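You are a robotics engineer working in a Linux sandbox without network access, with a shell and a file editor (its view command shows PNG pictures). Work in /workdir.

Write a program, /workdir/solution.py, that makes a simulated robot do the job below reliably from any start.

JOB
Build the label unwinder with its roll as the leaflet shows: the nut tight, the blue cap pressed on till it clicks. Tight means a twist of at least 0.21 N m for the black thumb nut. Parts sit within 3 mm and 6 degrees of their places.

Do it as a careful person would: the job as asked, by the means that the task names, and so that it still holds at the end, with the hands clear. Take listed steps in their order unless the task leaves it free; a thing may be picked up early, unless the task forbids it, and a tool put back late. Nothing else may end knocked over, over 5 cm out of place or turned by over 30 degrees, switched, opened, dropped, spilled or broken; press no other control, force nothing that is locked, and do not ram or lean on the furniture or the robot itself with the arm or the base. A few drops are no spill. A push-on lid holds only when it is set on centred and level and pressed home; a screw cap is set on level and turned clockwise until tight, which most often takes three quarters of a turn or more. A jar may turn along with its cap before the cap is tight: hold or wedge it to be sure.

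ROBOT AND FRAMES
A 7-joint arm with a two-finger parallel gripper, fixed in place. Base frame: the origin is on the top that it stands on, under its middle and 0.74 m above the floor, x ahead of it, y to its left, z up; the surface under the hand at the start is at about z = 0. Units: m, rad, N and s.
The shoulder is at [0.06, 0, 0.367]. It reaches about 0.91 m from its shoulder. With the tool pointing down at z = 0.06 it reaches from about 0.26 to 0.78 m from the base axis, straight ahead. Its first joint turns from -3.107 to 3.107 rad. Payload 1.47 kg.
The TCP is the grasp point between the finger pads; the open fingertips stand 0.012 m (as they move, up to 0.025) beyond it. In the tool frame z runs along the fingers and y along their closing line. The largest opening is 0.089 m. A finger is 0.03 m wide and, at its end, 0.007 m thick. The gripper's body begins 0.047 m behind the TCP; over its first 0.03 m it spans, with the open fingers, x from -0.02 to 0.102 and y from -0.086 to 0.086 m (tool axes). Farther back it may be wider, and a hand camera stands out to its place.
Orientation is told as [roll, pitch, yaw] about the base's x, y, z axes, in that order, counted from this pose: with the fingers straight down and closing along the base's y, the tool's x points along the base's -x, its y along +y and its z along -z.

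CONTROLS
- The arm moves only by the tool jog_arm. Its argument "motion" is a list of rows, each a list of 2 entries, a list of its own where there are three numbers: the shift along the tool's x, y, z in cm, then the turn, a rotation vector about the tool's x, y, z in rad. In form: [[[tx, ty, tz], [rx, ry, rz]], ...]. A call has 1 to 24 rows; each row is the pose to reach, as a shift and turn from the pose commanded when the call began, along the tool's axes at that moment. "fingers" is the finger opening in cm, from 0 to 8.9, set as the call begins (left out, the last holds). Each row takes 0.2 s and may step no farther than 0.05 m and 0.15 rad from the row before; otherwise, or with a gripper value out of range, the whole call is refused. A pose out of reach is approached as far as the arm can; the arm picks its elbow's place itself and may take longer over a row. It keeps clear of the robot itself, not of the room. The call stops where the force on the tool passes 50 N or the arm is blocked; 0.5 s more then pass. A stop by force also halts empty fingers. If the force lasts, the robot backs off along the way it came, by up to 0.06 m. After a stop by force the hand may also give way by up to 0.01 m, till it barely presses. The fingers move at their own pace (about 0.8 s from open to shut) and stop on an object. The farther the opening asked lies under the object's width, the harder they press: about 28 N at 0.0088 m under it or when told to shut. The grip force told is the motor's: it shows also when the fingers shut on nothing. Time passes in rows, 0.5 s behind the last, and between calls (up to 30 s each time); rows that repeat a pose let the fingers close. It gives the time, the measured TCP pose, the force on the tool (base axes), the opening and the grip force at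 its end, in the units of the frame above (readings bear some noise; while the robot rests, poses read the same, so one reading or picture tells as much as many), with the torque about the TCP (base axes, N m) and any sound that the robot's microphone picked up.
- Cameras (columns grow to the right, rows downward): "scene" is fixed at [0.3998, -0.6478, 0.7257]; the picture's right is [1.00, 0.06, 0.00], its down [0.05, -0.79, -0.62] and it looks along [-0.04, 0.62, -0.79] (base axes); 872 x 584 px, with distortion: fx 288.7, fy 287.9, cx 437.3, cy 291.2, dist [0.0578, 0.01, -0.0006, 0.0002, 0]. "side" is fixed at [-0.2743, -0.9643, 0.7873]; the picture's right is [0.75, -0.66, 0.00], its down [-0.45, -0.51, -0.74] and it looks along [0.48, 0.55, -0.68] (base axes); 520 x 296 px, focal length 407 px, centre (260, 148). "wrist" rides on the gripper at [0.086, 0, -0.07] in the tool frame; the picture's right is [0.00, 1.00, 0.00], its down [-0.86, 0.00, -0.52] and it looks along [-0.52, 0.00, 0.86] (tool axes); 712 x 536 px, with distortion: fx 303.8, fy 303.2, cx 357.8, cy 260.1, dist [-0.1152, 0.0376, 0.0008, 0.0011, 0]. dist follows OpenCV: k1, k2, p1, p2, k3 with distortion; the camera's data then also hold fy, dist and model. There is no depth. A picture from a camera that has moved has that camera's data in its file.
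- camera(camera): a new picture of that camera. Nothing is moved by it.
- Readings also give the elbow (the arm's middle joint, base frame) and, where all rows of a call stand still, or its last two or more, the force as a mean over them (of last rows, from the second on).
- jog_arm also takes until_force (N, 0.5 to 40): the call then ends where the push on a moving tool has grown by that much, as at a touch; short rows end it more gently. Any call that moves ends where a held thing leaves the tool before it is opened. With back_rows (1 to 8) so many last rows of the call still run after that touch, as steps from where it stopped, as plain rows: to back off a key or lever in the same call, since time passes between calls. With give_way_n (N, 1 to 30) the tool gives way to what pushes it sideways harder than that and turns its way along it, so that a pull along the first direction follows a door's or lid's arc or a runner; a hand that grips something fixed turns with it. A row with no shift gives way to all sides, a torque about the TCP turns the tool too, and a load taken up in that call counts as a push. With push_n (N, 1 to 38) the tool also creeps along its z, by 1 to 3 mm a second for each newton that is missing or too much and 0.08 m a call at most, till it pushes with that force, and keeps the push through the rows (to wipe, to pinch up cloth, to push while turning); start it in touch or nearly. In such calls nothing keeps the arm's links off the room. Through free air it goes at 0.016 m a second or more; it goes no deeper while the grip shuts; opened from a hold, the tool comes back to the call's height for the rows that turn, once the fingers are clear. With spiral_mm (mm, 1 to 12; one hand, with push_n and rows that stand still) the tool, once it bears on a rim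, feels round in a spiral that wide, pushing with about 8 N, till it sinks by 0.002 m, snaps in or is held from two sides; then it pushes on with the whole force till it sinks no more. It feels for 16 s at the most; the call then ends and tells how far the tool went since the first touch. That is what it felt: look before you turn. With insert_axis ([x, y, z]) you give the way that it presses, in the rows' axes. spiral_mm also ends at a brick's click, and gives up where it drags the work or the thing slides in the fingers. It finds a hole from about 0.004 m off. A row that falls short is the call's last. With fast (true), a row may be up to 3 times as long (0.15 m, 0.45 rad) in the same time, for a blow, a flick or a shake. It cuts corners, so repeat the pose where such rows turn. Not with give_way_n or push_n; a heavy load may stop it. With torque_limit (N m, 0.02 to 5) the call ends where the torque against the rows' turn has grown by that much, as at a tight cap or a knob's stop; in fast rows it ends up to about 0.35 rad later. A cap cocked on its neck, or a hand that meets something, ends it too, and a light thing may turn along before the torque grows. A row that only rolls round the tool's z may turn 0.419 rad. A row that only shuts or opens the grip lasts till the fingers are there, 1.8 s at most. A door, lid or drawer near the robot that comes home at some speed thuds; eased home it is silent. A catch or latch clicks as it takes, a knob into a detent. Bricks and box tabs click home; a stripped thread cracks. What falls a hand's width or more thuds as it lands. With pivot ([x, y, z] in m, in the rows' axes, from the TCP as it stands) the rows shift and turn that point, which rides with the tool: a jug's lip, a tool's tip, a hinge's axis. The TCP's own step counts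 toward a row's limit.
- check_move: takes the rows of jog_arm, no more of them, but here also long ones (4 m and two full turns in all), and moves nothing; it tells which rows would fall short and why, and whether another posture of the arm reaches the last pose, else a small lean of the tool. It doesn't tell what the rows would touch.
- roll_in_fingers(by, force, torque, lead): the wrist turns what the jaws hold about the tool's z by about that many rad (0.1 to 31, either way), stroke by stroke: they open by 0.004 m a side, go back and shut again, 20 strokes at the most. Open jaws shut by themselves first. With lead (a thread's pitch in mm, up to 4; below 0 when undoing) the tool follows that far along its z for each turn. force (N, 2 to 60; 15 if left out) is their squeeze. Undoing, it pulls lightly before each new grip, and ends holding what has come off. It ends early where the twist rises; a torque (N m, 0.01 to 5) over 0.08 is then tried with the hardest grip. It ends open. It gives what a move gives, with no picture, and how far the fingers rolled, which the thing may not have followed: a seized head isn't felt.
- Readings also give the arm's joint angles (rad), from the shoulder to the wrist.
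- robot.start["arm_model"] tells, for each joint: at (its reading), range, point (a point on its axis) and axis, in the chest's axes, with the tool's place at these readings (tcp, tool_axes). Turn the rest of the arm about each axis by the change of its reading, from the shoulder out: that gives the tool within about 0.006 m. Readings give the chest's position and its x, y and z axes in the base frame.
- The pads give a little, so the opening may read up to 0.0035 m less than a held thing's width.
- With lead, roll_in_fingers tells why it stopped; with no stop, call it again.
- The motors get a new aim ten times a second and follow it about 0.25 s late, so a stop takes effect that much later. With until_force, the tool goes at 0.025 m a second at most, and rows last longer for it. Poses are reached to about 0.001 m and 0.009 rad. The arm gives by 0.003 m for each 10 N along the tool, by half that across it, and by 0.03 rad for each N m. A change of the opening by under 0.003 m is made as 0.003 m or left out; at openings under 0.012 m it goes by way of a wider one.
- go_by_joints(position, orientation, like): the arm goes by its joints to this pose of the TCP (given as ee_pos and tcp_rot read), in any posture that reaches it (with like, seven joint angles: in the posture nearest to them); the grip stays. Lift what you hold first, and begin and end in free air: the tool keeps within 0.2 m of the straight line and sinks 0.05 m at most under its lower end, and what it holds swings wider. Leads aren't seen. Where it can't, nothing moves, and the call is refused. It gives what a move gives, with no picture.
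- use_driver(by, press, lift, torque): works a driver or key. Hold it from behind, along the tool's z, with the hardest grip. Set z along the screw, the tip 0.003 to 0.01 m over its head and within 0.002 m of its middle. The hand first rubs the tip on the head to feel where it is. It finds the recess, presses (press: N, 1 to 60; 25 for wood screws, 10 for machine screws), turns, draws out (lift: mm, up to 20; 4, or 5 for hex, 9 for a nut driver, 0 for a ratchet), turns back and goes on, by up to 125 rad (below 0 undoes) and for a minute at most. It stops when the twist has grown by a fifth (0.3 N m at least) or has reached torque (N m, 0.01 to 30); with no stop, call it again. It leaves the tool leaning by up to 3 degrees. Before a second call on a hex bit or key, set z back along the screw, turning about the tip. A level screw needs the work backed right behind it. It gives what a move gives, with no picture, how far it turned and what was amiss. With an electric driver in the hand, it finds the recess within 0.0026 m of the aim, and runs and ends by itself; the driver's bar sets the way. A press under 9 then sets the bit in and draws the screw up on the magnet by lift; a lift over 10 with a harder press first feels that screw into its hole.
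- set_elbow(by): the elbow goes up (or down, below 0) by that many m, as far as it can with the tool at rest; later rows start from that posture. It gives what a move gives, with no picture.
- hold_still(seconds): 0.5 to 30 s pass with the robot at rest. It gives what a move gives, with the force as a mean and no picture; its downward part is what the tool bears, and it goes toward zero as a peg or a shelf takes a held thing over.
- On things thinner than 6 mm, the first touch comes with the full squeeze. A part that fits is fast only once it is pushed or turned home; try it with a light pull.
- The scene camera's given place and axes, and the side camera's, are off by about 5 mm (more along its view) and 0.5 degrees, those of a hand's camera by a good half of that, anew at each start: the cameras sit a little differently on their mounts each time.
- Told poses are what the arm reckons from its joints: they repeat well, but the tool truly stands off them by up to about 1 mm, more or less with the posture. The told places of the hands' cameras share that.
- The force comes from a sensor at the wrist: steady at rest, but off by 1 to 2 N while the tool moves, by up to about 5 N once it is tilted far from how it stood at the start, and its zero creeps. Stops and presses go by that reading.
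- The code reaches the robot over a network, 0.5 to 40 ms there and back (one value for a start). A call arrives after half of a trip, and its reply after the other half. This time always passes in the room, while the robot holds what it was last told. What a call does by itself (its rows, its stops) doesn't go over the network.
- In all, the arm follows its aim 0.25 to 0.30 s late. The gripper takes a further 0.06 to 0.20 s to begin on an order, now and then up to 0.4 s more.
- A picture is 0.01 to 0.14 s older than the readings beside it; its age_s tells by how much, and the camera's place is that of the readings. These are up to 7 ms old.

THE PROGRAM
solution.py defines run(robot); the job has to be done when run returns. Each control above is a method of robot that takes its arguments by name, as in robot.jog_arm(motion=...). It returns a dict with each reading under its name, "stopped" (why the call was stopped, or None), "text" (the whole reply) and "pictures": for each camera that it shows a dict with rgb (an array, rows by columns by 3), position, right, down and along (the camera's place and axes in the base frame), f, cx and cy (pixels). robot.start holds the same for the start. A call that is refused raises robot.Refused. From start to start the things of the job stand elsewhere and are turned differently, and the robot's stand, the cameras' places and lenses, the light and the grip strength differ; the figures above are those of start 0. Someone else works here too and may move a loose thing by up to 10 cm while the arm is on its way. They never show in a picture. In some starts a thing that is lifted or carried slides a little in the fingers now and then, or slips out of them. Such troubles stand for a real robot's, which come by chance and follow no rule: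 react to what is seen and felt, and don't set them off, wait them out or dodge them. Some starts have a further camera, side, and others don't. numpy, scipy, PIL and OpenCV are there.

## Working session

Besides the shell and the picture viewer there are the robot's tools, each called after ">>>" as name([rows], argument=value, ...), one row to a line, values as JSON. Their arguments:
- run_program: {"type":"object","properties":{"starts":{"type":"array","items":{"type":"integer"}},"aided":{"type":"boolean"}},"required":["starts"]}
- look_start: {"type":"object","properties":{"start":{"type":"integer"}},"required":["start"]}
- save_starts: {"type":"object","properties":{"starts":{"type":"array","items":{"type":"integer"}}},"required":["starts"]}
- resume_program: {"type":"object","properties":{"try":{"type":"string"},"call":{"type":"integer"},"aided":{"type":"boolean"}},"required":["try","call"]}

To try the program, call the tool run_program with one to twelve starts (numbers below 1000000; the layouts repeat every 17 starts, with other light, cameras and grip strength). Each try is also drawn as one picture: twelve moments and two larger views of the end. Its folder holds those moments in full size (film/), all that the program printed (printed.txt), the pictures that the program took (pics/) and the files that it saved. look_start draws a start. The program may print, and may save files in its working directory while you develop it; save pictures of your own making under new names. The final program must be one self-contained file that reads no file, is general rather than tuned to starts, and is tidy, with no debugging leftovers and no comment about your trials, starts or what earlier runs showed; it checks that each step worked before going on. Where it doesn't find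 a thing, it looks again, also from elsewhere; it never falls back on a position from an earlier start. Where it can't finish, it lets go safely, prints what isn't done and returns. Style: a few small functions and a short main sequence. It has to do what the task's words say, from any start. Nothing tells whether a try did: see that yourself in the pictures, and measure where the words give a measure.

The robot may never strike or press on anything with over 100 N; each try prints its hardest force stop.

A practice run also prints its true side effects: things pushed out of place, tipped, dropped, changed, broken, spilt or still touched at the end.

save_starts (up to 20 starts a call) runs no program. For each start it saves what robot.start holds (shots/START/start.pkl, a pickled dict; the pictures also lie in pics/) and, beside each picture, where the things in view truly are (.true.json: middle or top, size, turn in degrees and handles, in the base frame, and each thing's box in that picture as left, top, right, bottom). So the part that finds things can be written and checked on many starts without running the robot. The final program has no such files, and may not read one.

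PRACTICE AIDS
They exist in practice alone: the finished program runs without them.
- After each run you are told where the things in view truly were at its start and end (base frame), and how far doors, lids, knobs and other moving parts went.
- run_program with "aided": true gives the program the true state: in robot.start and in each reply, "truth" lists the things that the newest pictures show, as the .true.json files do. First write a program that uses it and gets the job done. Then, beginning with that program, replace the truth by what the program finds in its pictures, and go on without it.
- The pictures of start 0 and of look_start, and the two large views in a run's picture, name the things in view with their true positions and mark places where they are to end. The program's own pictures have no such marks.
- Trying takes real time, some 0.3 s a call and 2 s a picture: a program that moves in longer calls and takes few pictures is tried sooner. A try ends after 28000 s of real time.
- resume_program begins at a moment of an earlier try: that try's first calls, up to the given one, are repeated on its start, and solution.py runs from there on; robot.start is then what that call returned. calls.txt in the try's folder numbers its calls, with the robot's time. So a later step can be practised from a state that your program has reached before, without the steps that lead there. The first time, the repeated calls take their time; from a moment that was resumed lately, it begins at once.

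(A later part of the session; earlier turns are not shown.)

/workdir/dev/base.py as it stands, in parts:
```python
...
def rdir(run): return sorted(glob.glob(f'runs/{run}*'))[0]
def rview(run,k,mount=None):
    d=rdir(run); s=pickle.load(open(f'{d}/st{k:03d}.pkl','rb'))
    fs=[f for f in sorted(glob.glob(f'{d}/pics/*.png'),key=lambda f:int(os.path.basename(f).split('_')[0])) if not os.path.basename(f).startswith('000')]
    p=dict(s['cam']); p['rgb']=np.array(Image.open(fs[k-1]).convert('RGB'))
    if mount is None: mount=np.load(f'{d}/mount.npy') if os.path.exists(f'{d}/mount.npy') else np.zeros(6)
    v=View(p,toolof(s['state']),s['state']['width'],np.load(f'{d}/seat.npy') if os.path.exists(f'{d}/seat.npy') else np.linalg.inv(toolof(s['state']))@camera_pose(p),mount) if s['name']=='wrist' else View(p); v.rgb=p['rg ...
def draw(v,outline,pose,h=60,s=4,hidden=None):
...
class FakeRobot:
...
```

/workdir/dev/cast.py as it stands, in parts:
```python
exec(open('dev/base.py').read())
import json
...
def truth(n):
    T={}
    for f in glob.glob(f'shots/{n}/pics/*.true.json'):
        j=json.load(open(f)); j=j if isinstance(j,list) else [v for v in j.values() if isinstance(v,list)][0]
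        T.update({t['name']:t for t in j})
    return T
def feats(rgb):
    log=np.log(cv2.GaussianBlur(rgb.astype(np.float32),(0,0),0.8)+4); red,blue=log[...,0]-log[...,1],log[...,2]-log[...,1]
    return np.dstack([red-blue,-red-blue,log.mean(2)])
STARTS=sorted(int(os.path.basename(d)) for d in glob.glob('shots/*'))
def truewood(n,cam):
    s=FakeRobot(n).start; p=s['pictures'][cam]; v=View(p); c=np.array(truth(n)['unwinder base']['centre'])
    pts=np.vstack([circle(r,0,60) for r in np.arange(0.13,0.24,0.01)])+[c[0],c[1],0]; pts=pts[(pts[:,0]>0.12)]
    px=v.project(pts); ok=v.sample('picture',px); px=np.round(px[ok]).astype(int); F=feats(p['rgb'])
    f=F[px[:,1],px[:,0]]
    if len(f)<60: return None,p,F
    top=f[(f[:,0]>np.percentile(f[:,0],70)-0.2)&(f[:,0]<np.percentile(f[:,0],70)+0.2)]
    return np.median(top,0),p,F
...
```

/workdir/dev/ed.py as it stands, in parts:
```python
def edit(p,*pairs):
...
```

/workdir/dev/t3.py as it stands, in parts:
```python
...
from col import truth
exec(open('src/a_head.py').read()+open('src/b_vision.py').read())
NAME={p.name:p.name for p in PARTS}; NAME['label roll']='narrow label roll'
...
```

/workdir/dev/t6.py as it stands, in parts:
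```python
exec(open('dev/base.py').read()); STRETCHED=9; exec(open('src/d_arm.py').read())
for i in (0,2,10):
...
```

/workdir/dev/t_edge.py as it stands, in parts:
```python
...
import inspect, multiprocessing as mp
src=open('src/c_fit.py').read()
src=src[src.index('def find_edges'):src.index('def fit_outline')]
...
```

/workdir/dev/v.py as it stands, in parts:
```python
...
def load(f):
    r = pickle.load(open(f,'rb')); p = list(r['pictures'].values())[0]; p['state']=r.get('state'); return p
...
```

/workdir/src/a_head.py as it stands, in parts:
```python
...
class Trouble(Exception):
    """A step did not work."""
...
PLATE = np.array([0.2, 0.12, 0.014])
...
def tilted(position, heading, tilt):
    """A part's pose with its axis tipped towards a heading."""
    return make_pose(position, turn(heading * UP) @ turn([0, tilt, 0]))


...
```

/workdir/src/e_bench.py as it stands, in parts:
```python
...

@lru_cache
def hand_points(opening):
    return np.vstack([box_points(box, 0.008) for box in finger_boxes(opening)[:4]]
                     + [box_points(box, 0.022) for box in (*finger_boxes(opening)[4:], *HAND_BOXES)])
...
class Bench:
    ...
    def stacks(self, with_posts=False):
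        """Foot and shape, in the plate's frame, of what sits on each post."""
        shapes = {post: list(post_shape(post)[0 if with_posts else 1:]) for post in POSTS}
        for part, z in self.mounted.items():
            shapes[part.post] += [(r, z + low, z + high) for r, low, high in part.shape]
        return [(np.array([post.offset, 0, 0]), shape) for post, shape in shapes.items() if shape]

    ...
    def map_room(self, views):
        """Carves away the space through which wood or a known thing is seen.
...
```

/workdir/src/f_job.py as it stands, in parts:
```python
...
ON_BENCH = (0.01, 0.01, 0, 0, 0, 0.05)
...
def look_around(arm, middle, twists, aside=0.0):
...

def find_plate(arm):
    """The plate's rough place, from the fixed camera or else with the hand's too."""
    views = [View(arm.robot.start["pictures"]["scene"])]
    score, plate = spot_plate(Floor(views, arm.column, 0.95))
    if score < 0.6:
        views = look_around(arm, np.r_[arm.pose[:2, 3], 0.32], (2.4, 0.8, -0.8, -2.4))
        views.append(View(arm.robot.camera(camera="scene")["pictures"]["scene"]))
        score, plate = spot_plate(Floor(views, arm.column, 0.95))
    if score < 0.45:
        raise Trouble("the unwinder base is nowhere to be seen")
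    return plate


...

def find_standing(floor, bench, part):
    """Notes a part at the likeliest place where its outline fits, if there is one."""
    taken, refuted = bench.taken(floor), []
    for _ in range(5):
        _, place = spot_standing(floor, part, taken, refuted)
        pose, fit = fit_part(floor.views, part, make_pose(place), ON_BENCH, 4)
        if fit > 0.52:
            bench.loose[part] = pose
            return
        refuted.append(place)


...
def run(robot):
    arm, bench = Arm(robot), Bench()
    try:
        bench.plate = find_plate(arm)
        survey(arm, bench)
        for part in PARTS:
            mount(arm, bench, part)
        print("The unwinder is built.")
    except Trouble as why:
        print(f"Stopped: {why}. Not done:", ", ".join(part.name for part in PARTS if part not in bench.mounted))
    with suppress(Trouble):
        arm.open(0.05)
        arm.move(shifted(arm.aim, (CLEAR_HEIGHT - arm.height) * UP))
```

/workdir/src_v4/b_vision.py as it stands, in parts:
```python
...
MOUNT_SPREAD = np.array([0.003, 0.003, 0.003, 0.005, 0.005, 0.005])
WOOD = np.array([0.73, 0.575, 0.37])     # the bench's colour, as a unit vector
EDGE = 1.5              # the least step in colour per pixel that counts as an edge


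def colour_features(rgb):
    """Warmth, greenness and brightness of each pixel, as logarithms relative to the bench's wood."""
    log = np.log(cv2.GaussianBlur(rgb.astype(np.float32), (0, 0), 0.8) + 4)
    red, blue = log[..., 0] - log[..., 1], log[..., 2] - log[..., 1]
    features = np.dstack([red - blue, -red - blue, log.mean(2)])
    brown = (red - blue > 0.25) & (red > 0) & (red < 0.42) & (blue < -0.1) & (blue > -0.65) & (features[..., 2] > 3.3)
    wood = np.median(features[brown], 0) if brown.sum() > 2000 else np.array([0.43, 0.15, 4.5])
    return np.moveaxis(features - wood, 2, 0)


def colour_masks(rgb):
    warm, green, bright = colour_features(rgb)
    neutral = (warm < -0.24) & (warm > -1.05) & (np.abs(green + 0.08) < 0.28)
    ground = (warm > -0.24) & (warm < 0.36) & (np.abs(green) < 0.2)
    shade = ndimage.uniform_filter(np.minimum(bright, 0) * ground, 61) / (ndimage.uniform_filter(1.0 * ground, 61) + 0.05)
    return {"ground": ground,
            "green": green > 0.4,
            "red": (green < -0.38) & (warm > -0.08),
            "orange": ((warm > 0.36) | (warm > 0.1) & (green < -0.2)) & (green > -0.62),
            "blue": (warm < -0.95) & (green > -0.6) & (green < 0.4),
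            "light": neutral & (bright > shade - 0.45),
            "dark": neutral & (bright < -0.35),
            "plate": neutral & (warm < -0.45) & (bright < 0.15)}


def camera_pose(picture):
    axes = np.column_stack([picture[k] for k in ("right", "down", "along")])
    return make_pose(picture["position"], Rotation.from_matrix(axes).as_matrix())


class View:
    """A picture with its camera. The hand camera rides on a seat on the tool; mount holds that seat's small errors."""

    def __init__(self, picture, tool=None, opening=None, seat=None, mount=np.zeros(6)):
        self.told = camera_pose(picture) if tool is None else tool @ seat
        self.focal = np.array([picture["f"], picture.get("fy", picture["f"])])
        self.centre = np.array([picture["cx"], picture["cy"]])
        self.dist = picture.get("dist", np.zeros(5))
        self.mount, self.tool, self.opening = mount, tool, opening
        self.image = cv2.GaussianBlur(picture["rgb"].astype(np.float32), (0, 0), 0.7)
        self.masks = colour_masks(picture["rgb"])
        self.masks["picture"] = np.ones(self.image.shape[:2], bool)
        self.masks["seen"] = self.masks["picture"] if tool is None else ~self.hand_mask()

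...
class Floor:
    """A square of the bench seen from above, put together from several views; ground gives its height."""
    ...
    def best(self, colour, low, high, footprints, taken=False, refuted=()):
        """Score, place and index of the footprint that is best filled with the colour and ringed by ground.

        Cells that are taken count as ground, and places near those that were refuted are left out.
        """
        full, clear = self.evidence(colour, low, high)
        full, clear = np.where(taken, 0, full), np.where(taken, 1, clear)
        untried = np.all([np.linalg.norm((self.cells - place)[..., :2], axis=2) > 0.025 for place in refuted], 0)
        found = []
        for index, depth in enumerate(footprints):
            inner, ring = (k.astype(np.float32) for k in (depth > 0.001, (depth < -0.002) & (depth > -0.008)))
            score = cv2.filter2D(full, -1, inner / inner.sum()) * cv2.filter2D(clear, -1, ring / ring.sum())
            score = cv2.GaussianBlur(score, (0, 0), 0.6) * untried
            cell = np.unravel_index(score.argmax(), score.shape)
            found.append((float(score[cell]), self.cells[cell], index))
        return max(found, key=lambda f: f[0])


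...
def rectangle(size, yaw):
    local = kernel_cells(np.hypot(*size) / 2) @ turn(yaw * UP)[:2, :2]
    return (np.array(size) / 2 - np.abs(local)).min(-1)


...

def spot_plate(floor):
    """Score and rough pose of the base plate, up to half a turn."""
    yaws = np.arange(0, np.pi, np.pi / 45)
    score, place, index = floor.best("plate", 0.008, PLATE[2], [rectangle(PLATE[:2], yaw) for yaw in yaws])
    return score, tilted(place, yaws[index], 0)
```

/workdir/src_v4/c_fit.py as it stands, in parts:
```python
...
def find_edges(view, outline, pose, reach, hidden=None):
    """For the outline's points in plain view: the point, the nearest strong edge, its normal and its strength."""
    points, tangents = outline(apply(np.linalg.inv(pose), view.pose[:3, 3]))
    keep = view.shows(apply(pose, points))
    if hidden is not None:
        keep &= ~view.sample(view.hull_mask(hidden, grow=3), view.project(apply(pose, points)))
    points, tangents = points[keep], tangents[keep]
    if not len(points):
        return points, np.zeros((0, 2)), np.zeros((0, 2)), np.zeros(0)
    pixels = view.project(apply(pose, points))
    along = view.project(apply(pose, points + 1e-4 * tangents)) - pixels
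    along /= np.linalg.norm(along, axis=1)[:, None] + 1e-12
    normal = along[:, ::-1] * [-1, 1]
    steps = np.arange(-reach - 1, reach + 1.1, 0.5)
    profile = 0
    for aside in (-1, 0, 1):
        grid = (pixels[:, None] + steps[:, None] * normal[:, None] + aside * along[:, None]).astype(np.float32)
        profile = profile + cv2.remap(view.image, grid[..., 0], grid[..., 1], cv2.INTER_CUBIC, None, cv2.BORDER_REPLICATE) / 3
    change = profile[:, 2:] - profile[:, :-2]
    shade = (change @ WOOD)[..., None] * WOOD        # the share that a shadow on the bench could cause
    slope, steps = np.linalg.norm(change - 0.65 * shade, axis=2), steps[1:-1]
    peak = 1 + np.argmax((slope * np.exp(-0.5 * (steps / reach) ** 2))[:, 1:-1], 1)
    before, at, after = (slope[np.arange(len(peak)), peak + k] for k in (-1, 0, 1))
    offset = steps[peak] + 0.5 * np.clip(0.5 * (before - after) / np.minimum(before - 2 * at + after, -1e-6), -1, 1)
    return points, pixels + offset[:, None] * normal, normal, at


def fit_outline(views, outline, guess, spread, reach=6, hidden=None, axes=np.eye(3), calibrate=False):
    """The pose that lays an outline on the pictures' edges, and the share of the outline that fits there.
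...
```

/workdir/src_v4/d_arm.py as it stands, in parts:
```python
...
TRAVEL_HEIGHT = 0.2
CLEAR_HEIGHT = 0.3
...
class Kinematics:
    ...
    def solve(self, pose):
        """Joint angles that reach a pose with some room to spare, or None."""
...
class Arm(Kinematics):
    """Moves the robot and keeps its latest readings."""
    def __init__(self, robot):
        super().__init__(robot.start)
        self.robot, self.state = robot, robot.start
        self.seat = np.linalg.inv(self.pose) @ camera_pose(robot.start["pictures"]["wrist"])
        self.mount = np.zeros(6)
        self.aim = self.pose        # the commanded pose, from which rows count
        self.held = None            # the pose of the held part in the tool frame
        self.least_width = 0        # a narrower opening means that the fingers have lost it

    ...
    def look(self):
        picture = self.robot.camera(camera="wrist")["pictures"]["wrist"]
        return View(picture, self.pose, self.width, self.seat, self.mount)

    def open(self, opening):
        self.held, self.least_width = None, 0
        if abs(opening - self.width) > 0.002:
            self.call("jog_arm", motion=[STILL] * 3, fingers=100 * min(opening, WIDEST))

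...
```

```bash
cd /workdir && cat > dev/cast2.py <<'E'
exec(open('dev/cast.py').read().split("if __name__")[0])
def wood_in(features, expected=None):
    lit = features[features[..., 2] > 3.3]
    wood = np.median(lit[np.argsort(-lit[:, 0])[len(lit) // 25:len(lit) // 8]], 0) if expected is None else expected
    for _ in range(2):
        near = lit[np.abs(lit[:, :2] - wood[:2]).max(1) < 0.2]
        wood = np.median(near, 0) if len(near) > 2000 else wood
    return wood
for cam in ('scene','wrist'):
    rows=[]
    for n in STARTS:
        w,p,F=truewood(n,cam)
        if w is None: continue
        e=wood_in(F); rows.append(np.r_[n,w,e-w,(np.abs(F[...,:2]-w[:2]).max(2)<0.15).mean()])
    R=np.array(rows); print(cam,len(R)); print(np.percentile(R[:,4:],[0,2,10,50,90,98,100],axis=0))
    print(R[np.abs(R[:,4:6]).max(1)>0.08])
for d in sorted(glob.glob('runs/02[456]_*'))[::2]:
    fs=sorted(glob.glob(d+'/pics/*wrist.png')); rgb=[np.array(Image.open(f).convert('RGB')) for f in fs[:45]]
    w0=wood_in(feats(rgb[0])); new=np.array([wood_in(feats(r),w0) for r in rgb]); old=np.array([feats(r)[0,0]-colour_features(r)[:,0,0] for r in rgb])
    print(d[5:],os.path.basename(fs[0]),w0,'range',(new-w0).min(0),(new-w0).max(0),'new-old',(new-old).min(0),(new-old).max(0))
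E
python3 dev/cast2.py
```

```text
scene 97
[[-0.04 -0.02 -0.07  0.11]
 [-0.03 -0.01 -0.05  0.14]
 [-0.02 -0.   -0.01  0.2 ]
 [-0.01 -0.    0.05  0.3 ]
 [ 0.02  0.01  0.18  0.41]
 [ 0.04  0.02  0.3   0.45]
 [ 0.04  0.03  0.36  0.55]]
[]
wrist 97
[[-0.05 -0.02 -0.22  0.3 ]
 [-0.04 -0.01 -0.2   0.31]
 [-0.03 -0.01 -0.09  0.33]
 [-0.   -0.    0.04  0.44]
 [ 0.01  0.01  0.29  0.54]
 [ 0.06  0.03  0.34  0.58]
 [ 0.07  0.04  0.37  0.6 ]]
[]
024_start51 000_wrist.png [0.54 0.12 4.44] range [-0.05 -0.02 -0.24] [0.   0.   0.24] new-old [ 0.  0. -0.] [0.   0.   0.01]
024_start53 000_wrist.png [0.4  0.17 4.84] range [-0.   -0.   -0.31] [0.07 0.02 0.04] new-old [-0.   -0.   -0.01] [0. 0. 0.]
024_start55 000_wrist.png [0.5  0.13 4.7 ] range [-0.09 -0.03 -0.3 ] [-0.    0.    0.01] new-old [-0.01 -0.   -0.  ] [0.   0.   0.01]
024_start57 000_wrist.png [0.55 0.21 4.46] range [-0.05 -0.02 -0.25] [0.01 0.   0.12] new-old [ 0.  0. -0.] [0.   0.   0.02]
024_start59 000_wrist.png [0.52 0.13 4.78] range [-0.04 -0.02 -0.28] [0.01 0.   0.09] new-old [ 0.  0. -0.] [0.   0.   0.01]
024_start61 000_wrist.png [0.46 0.18 4.53] range [-0.05 -0.02 -0.03] [-0.   -0.    0.26] new-old [-0.   -0.   -0.01] [0. 0. 0.]
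025_start103 000_wrist.png [0.43 0.14 4.56] range [-0.06 -0.02 -0.25] [0.01 0.01 0.12] new-old [-0.   -0.   -0.01] [-0.    0.    0.01]
025_start52 000_wrist.png [0.44 0.14 4.67] range [-0.07 -0.03 -0.23] [-0.   -0.    0.12] new-old [-0.   -0.   -0.02] [-0.  0.  0.]
025_start69 000_wrist.png [0.35 0.2  4.65] range [-0.06 -0.02 -0.15] [-0.   -0.    0.17] new-old [-0.02 -0.01 -0.03] [-0.   -0.    0.08]
026_start63 000_wrist.png [0.48 0.13 4.74] range [-0.05 -0.02 -0.13] [0.01 0.01 0.2 ] new-old [-0.   -0.   -0.01] [0. 0. 0.]
026_start65 000_wrist.png [0.34 0.13 4.7 ] range [-0.   -0.   -0.21] [0.1  0.04 0.06] new-old [-0.01 -0.   -0.01] [-0.  0.  0.]
026_start67 000_wrist.png [0.42 0.18 4.42] range [-0.06 -0.03 -0.12] [0.  0.  0.2] new-old [-0.   -0.   -0.02] [-0.    0.    0.04]
026_start70 000_wrist.png [0.44 0.21 4.64] range [-0.01 -0.   -0.09] [0.06 0.02 0.23] new-old [-0. -0. -0.] [0. 0. 0.]
026_start72 000_wrist.png [0.38 0.11 4.61] range [-0.04 -0.02 -0.32] [0.01 0.   0.06] new-old [-0.01 -0.   -0.01] [-0.    0.    0.02]
026_start74 000_wrist.png [0.48 0.17 4.66] range [-0.06 -0.02 -0.22] [0.01 0.01 0.05] new-old [-0. -0. -0.] [0.   0.   0.01]
```

```bash
cd /workdir && python3 - <<'E'
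exec(open('dev/ed.py').read())
edit('src/b_vision.py',
 ('''WOOD = np.array([0.73, 0.575, 0.37])     # the bench's colour, as a unit vector
''','''FEATURES = np.array([[1, 0, -1], [-1, 2, -1], [1 / 3, 1 / 3, 1 / 3]], np.float32)
'''),
 (('def colour_features(','    neutral = '),'''def colour_features(rgb):
    """Warmth, greenness and brightness of each pixel, as logarithms."""
    return np.log(cv2.GaussianBlur(rgb.astype(np.float32), (0, 0), 0.8) + 4) @ FEATURES.T


def wood_in(features, expected=None):
    """The features of the bench's wood: the common colour near the expected one, or else the warmest common one."""
    lit = features[features[..., 2] > min(3.3, np.median(features[..., 2]))]
    wood = np.median(lit[np.argsort(-lit[:, 0])[len(lit) // 25:len(lit) // 8]], 0) if expected is None else expected
    for _ in range(2):
        near = lit[np.abs(lit[:, :2] - wood[:2]).max(1) < 0.2]
        wood = np.median(near, 0) if len(near) > 2000 else wood
    return wood


def colour_masks(relative):
    """The pixels of each colour, told from their features relative to the wood's."""
    warm, green, bright = np.moveaxis(relative, 2, 0)
'''),
 ('''seat=None, mount=np.zeros(6)):''','''seat=None, mount=np.zeros(6), wood=None):'''),
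 ('''        self.masks = colour_masks(picture["rgb"])
''','''        features = colour_features(picture["rgb"])
        self.wood = wood_in(features, wood)
        self.masks = colour_masks(features - self.wood)
'''),
 ('''            score = cv2.filter2D(full, -1, inner / inner.sum()) * cv2.filter2D(clear, -1, ring / ring.sum())
            score = cv2.GaussianBlur(score, (0, 0), 0.6) * untried
''','''            filled, ringed = (cv2.filter2D(shares, -1, kernel / kernel.sum(), borderType=cv2.BORDER_CONSTANT)
                              for shares, kernel in ((full, inner), (clear, ring)))
            score = cv2.GaussianBlur(filled * ringed, (0, 0), 0.6) * untried
'''))
edit('src/c_fit.py',
 ('''    shade = (change @ WOOD)[..., None] * WOOD        # the share that a shadow on the bench could cause
''','''    wood = np.exp(np.linalg.solve(FEATURES, view.wood))
    shade = (change @ wood)[..., None] * wood / (wood @ wood)       # the share that a shadow on the bench could cause
'''))
edit('src/d_arm.py',
 ('''        self.seat = np.linalg.inv(self.pose) @ camera_pose(robot.start["pictures"]["wrist"])
        self.mount = np.zeros(6)
''','''        first = View(robot.start["pictures"]["wrist"])
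        self.seat, self.mount, self.wood = np.linalg.inv(self.pose) @ first.told, np.zeros(6), first.wood
'''),
 ('''        return View(picture, self.pose, self.width, self.seat, self.mount)
''','''        return View(picture, self.pose, self.width, self.seat, self.mount, self.wood)

    def look_from_afar(self):
        return View(self.robot.camera(camera="scene")["pictures"]["scene"])
'''))
edit('src/f_job.py',
 (('def find_plate(','def find_standing('),'''def first_guess(arm):
    """Where to look for the plate: where the fixed camera shows it, or else under the hand."""
    score, plate = spot_plate(Floor([View(arm.robot.start["pictures"]["scene"])], arm.column, 0.95))
    return plate if score > 0.5 else arm.pose


def find_plate(arm, plate):
    """The plate's pose, up to half a turn, and views from high over it; it is sought all round if a guess is wrong."""
    refuted = []
    for _ in range(6):
        middle = plate[:2, 3]
        views = look_around(arm, np.r_[middle, CLEAR_HEIGHT], (2.4, 0.8, -0.8, -2.4), 0.08)
        _, rough = spot_plate(Floor(views, middle, 0.3))
        plate, fit = fit_outline(views, plate_outline, rough, ON_BENCH, 10, calibrate=True)
        if fit < 0.55:
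            arm.mount[:] = 0
            refuted.append(rough[:3, 3])
            _, plate = spot_plate(Floor([*views, arm.look_from_afar()], arm.column, 0.95), refuted)
        elif np.linalg.norm(plate[:2, 3] - middle) < 0.06:
            return plate, views
    raise Trouble("the unwinder base is nowhere to be seen")


def survey(arm, bench):
    """Looks all round from above the plate; measures it and the camera's seat, finds the parts and maps the rest."""
    plate, views = find_plate(arm, bench.plate)
    views += look_around(arm, np.r_[plate[:2, 3], TRAVEL_HEIGHT], (1.8, 0, -1.8))
    plate, _ = fit_outline(views, plate_outline, plate, ON_BENCH, 6, calibrate=True)
    posts = partial(base_outline, bench.stacks(with_posts=True))
    bench.plate = max((plate, plate @ tilted([0, 0, 0], np.pi, 0)),
                      key=lambda pose: fit_outline(views, posts, pose, (0.0005, 0.0005, 0, 0, 0, 0), 2)[1])
    if arm.held is None:
        bench.loose, floor = {}, Floor(views, plate[:2, 3], 0.62)
        for part in sorted((part for part in PARTS if part not in bench.mounted), key=lambda p: -p.radius):
            find_standing(floor, bench, part)
    bench.map_room(views)


'''),
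 ('bench.plate = find_plate(arm)','bench.plate = first_guess(arm)'))
edit('src/b_vision.py',
 ('def spot_plate(floor):','def spot_plate(floor, refuted=()):'),
 ('''    score, place, index = floor.best("plate", 0.008, PLATE[2], [rectangle(PLATE[:2], yaw) for yaw in yaws])
''','''    footprints = [rectangle(PLATE[:2], yaw) for yaw in yaws]
    score, place, index = floor.best("plate", 0.008, PLATE[2], footprints, refuted=refuted)
'''))
edit('dev/base.py',("camera_pose(p),mount) if s['name']","camera_pose(p),mount,wood0(d)) if s['name']"),
 ("def rview(","@lru_cache\ndef wood0(d): return wood_in(colour_features(np.array(Image.open(d+'/pics/000_wrist.png').convert('RGB'))))\ndef rview("))
E
./mk; cat > dev/plates.py <<'E'
exec(open('dev/cast.py').read().split("if __name__")[0])
rows=[]
for n in STARTS:
    s=FakeRobot(n).start; arm=Arm(FakeRobot(n)); sc,P=spot_plate(Floor([View(s['pictures']['scene'])],arm.column,0.95)); c=truth(n)['unwinder base']['centre']
    rows.append([n,sc,np.linalg.norm(P[:2,3]-c[:2])])
R=np.array(rows); print(np.percentile(R[:,1:],[0,2,10,50,90,98,100],axis=0)); print(R[(R[:,1]<0.65)|(R[:,2]>0.03)])
E
cat > dev/plates2.py <<'E'
exec(open('dev/base.py').read())
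for d in sorted(glob.glob('runs/02[1456]_*')):
    run=os.path.basename(d)
    if run=='026_start72': continue
    mount=np.zeros(6); vs=[rview(run,k,mount) for k in range(1,8)]; mid=vs[-1].tool[:2,3]; old=np.load(d+'/mount.npy')
    sc,rough=spot_plate(Floor(vs[:4],mid,0.3)); P,f=fit_outline(vs[:4],plate_outline,rough,ON_BENCH,10,calibrate=True); P2,f2=fit_outline(vs,plate_outline,P,ON_BENCH,6,calibrate=True)
    print(run,f'{sc:.2f} {f:.2f} {f2:.2f}',(1000*(P2-P)[:2,3]).round(1),'dmount',(1000*np.abs(mount-old)).max().round(1),flush=True)
E
(python3 dev/plates.py > /tmp/p1.txt 2>&1 &); python3 dev/plates2.py > /tmp/p2.txt 2>&1; sleep 60; cat /tmp/p1.txt; sort -k3 -n /tmp/p2.txt | head -6;  sort -k2 -n /tmp/p2.txt | head -4; awk '{print $NF, $1}' /tmp/p2.txt | sort -n | tail -8; wc -l /tmp/p2.txt
```

```text
1502 solution.py
026_start63 0.93 0.90 0.92 [ 0.  -0.2] dmount 0.2
021_start29 0.92 0.91 0.94 [-0.2 -0.1] dmount 2.0
021_start17 0.90 0.95 0.99 [-0.1 -0.2] dmount 1.7
021_start22 0.94 0.96 0.97 [-0.3 -0.1] dmount 0.2
024_start58 0.93 0.96 0.89 [0.1 0. ] dmount 1.1
021_start24 0.92 0.97 0.89 [-0.  0.] dmount 1.6
024_start53 0.84 0.99 0.93 [ 0.  -0.3] dmount 1.4
021_start25 0.88 0.99 0.99 [ 0.2 -0.1] dmount 0.9
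026_start75 0.88 0.98 0.95 [0.2 0.4] dmount 1.5
021_start30 0.89 0.98 0.98 [-0.1  0.3] dmount 1.6
2.4 025_start69
3.1 021_start18
3.1 025_start103
3.5 024_start62
3.5 026_start66
4.3 021_start28
6.7 025_start86
7.2 025_start120
41 /tmp/p2.txt
```

```bash
cd /workdir && for i in $(seq 50); do [ -s /tmp/p1.txt ] && break; sleep 10; done; cat /tmp/p1.txt; pgrep -f plates.py
```

```text
[[0.61 0.  ]
 [0.67 0.  ]
 [0.8  0.  ]
 [0.87 0.01]
 [0.91 0.01]
 [0.93 0.02]
 [0.94 0.03]]
[[202.     0.61   0.  ]
 [230.     0.68   0.03]
 [256.     0.61   0.01]]
```

```bash
cd /workdir && ./mk && cat >> solution.py <<'E'
def first_guess(arm): return arm.pose
E
```

```text
1502 solution.py
```

>>> run_program(starts=[72,202,256,230])

```text
start 72: the program ran to its end; ended at 526 s after 232 calls; force stops 0; side effects: none; picture: runs/030_start72/film.png
truly, at the start (base frame, m): unwinder base middle [0.267, -0.254, 0.055], turned -94.0 degrees; green bush middle [0.243, -0.072, 0.006], turned -93.0 degrees; grey platter middle [0.387, -0.059, 0.014], turned -25.0 degrees; narrow label roll middle [0.483, -0.466, 0.02], turned 89.0 degrees; orange flange middle [0.408, -0.242, 0.013], turned -122.0 degrees; red brake ring middle [0.11, -0.449, 0.005], turned 37.0 degrees; guide spool middle [0.283, -0.498, 0.026], turned -68.0 degrees; black thumb nut middle [0.097, -0.245, 0.015], turned 165.0 degrees; blue end cap middle [0.157, -0.281, 0.009], turned 113.0 degrees
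truly, at the end (base frame, m): unwinder base middle [0.267, -0.254, 0.055], turned -94.0 degrees; green bush middle [0.27, -0.219, 0.02], turned -89.0 degrees; grey platter middle [0.27, -0.22, 0.04], turned -69.0 degrees; narrow label roll middle [0.27, -0.22, 0.05], turned 179.0 degrees; orange flange middle [0.27, -0.22, 0.075], turned -65.0 degrees; red brake ring middle [0.269, -0.219, 0.093], turned 109.0 degrees; guide spool middle [0.262, -0.329, 0.048], turned -9.0 degrees; black thumb nut middle [0.27, -0.219, 0.112], turned -141.0 degrees; blue end cap middle [0.262, -0.329, 0.084], turned -164.0 degrees; unwinder leaflet middle [0.6, -0.204, 0.133], turned -87.0 degrees
The nut bears a twist of 0.36 N m.
The cap has clicked.
The unwinder is built.

start 202: the program ran to its end; ended at 627 s after 293 calls; force stops 0; side effects: none; picture: runs/030_start202/film.png
truly, at the start (base frame, m): unwinder base middle [0.153, 0.422, 0.055], turned 73.0 degrees; green bush middle [0.184, 0.588, 0.006], turned 180.0 degrees; grey platter middle [0.374, 0.599, 0.014], turned 62.0 degrees; narrow label roll middle [0.276, 0.15, 0.02], turned -75.0 degrees; orange flange middle [0.297, 0.454, 0.013], turned -88.0 degrees; red brake ring middle [0.433, 0.242, 0.005], turned -160.0 degrees; guide spool middle [0.369, 0.378, 0.026], turned -95.0 degrees; black thumb nut middle [0.198, 0.101, 0.015], turned 73.0 degrees; blue end cap middle [0.408, 0.309, 0.009], turned -109.0 degrees; pink bottle middle [0.2, 0.74, 0.044], turned -40.0 degrees; green bottle middle [0.27, 0.74, 0.044], turned 35.0 degrees; unwinder leaflet middle [0.59, 0.362, 0.133], turned -85.0 degrees; green bottle middle [0.2, 0.81, 0.044], turned -65.0 degrees; orange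 bottle middle [0.27, 0.81, 0.044], turned 10.0 degrees; purple bottle middle [0.34, 0.81, 0.044], turned 85.0 degrees
truly, at the end (base frame, m): unwinder base middle [0.153, 0.422, 0.055], turned 73.0 degrees; green bush middle [0.143, 0.389, 0.02], turned -87.0 degrees; grey platter middle [0.143, 0.389, 0.04], turned 156.0 degrees; narrow label roll middle [0.143, 0.389, 0.05], turned 54.0 degrees; orange flange middle [0.143, 0.389, 0.075], turned 37.0 degrees; red brake ring middle [0.143, 0.389, 0.093], turned -62.0 degrees; guide spool middle [0.175, 0.494, 0.048], turned 17.0 degrees; black thumb nut middle [0.143, 0.389, 0.112], turned -1.0 degrees; blue end cap middle [0.175, 0.494, 0.084], turned -26.0 degrees; pink bottle middle [0.2, 0.74, 0.044], turned -40.0 degrees; green bottle middle [0.27, 0.74, 0.044], turned 35.0 degrees; green bottle middle [0.2, 0.81, 0.044], turned -65.0 degrees; orange bottle middle [0.27, 0.81, 0.044], turned 10.0 degrees; purple bottle middle [0.34, 0.81, 0.044], turned 85.0 degrees
Trouble with the orange flange: the fingers hold nothing.
Trouble with the black thumb nut: the fingers hold nothing.
The nut bears a twist of 0.31 N m.
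The cap has clicked.
The unwinder is built.

start 256: the program ran to its end; ended at 526 s after 241 calls; force stops 0; side effects: none; picture: runs/030_start256/film.png
truly, at the start (base frame, m): unwinder base middle [0.181, -0.744, 0.055], turned 123.0 degrees; green bush middle [0.403, -0.564, 0.006], turned -28.0 degrees; grey platter middle [0.204, -0.25, 0.014], turned 92.0 degrees; narrow label roll middle [0.294, -0.548, 0.02], turned -88.0 degrees; orange flange middle [0.382, -0.333, 0.013], turned -8.0 degrees; red brake ring middle [0.437, -0.45, 0.005], turned -74.0 degrees; guide spool middle [0.229, -0.456, 0.026], turned 12.0 degrees; black thumb nut middle [0.286, -0.436, 0.015], turned -51.0 degrees; blue end cap middle [0.179, -0.512, 0.009], turned 105.0 degrees
truly, at the end (base frame, m): unwinder base middle [0.116, -0.634, 0.055], turned 121.0 degrees; green bush middle [0.134, -0.664, 0.02], turned -104.0 degrees; grey platter middle [0.134, -0.664, 0.04], turned 34.0 degrees; narrow label roll middle [0.135, -0.664, 0.05], turned -156.0 degrees; orange flange middle [0.134, -0.664, 0.075], turned -98.0 degrees; red brake ring middle [0.134, -0.664, 0.093], turned -58.0 degrees; guide spool middle [0.077, -0.57, 0.048], turned -59.0 degrees; black thumb nut middle [0.134, -0.664, 0.112], turned 161.0 degrees; blue end cap middle [0.077, -0.57, 0.084], turned 42.0 degrees
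The nut bears a twist of 0.31 N m.
The cap has clicked.
The unwinder is built.

start 230: the program ran to its end; ended at 531 s after 237 calls; force stops 0; side effects: none; picture: runs/030_start230/film.png
truly, at the start (base frame, m): unwinder base middle [0.275, -0.46, 0.055], turned -78.0 degrees; green bush middle [0.394, -0.364, 0.006], turned -94.0 degrees; grey platter middle [0.327, -0.271, 0.014], turned -98.0 degrees; narrow label roll middle [0.269, -0.699, 0.02], turned 92.0 degrees; orange flange middle [0.121, -0.436, 0.013], turned -85.0 degrees; red brake ring middle [0.084, -0.359, 0.005], turned 175.0 degrees; guide spool middle [0.372, -0.695, 0.026], turned -140.0 degrees; black thumb nut middle [0.405, -0.456, 0.015], turned 28.0 degrees; blue end cap middle [0.151, -0.598, 0.009], turned -121.0 degrees; pink bottle middle [0.2, -0.11, 0.044], turned -40.0 degrees; green bottle middle [0.27, -0.11, 0.044], turned 35.0 degrees
truly, at the end (base frame, m): unwinder base middle [0.275, -0.46, 0.055], turned -78.0 degrees; green bush middle [0.268, -0.426, 0.02], turned -5.0 degrees; grey platter middle [0.267, -0.426, 0.04], turned -51.0 degrees; narrow label roll middle [0.267, -0.426, 0.05], turned 126.0 degrees; orange flange middle [0.268, -0.426, 0.075], turned -2.0 degrees; red brake ring middle [0.268, -0.426, 0.093], turned -95.0 degrees; guide spool middle [0.291, -0.533, 0.048], turned -163.0 degrees; black thumb nut middle [0.268, -0.426, 0.112], turned 82.0 degrees; blue end cap middle [0.291, -0.533, 0.084], turned -38.0 degrees; unwinder leaflet middle [0.593, -0.435, 0.133], turned -85.0 degrees
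The nut bears a twist of 0.31 N m.
The cap has clicked.
The unwinder is built.
```

```bash
cd /workdir && ./mk && rm -rf src_v5 && cp -r src src_v5
```

```text
1502 solution.py
```

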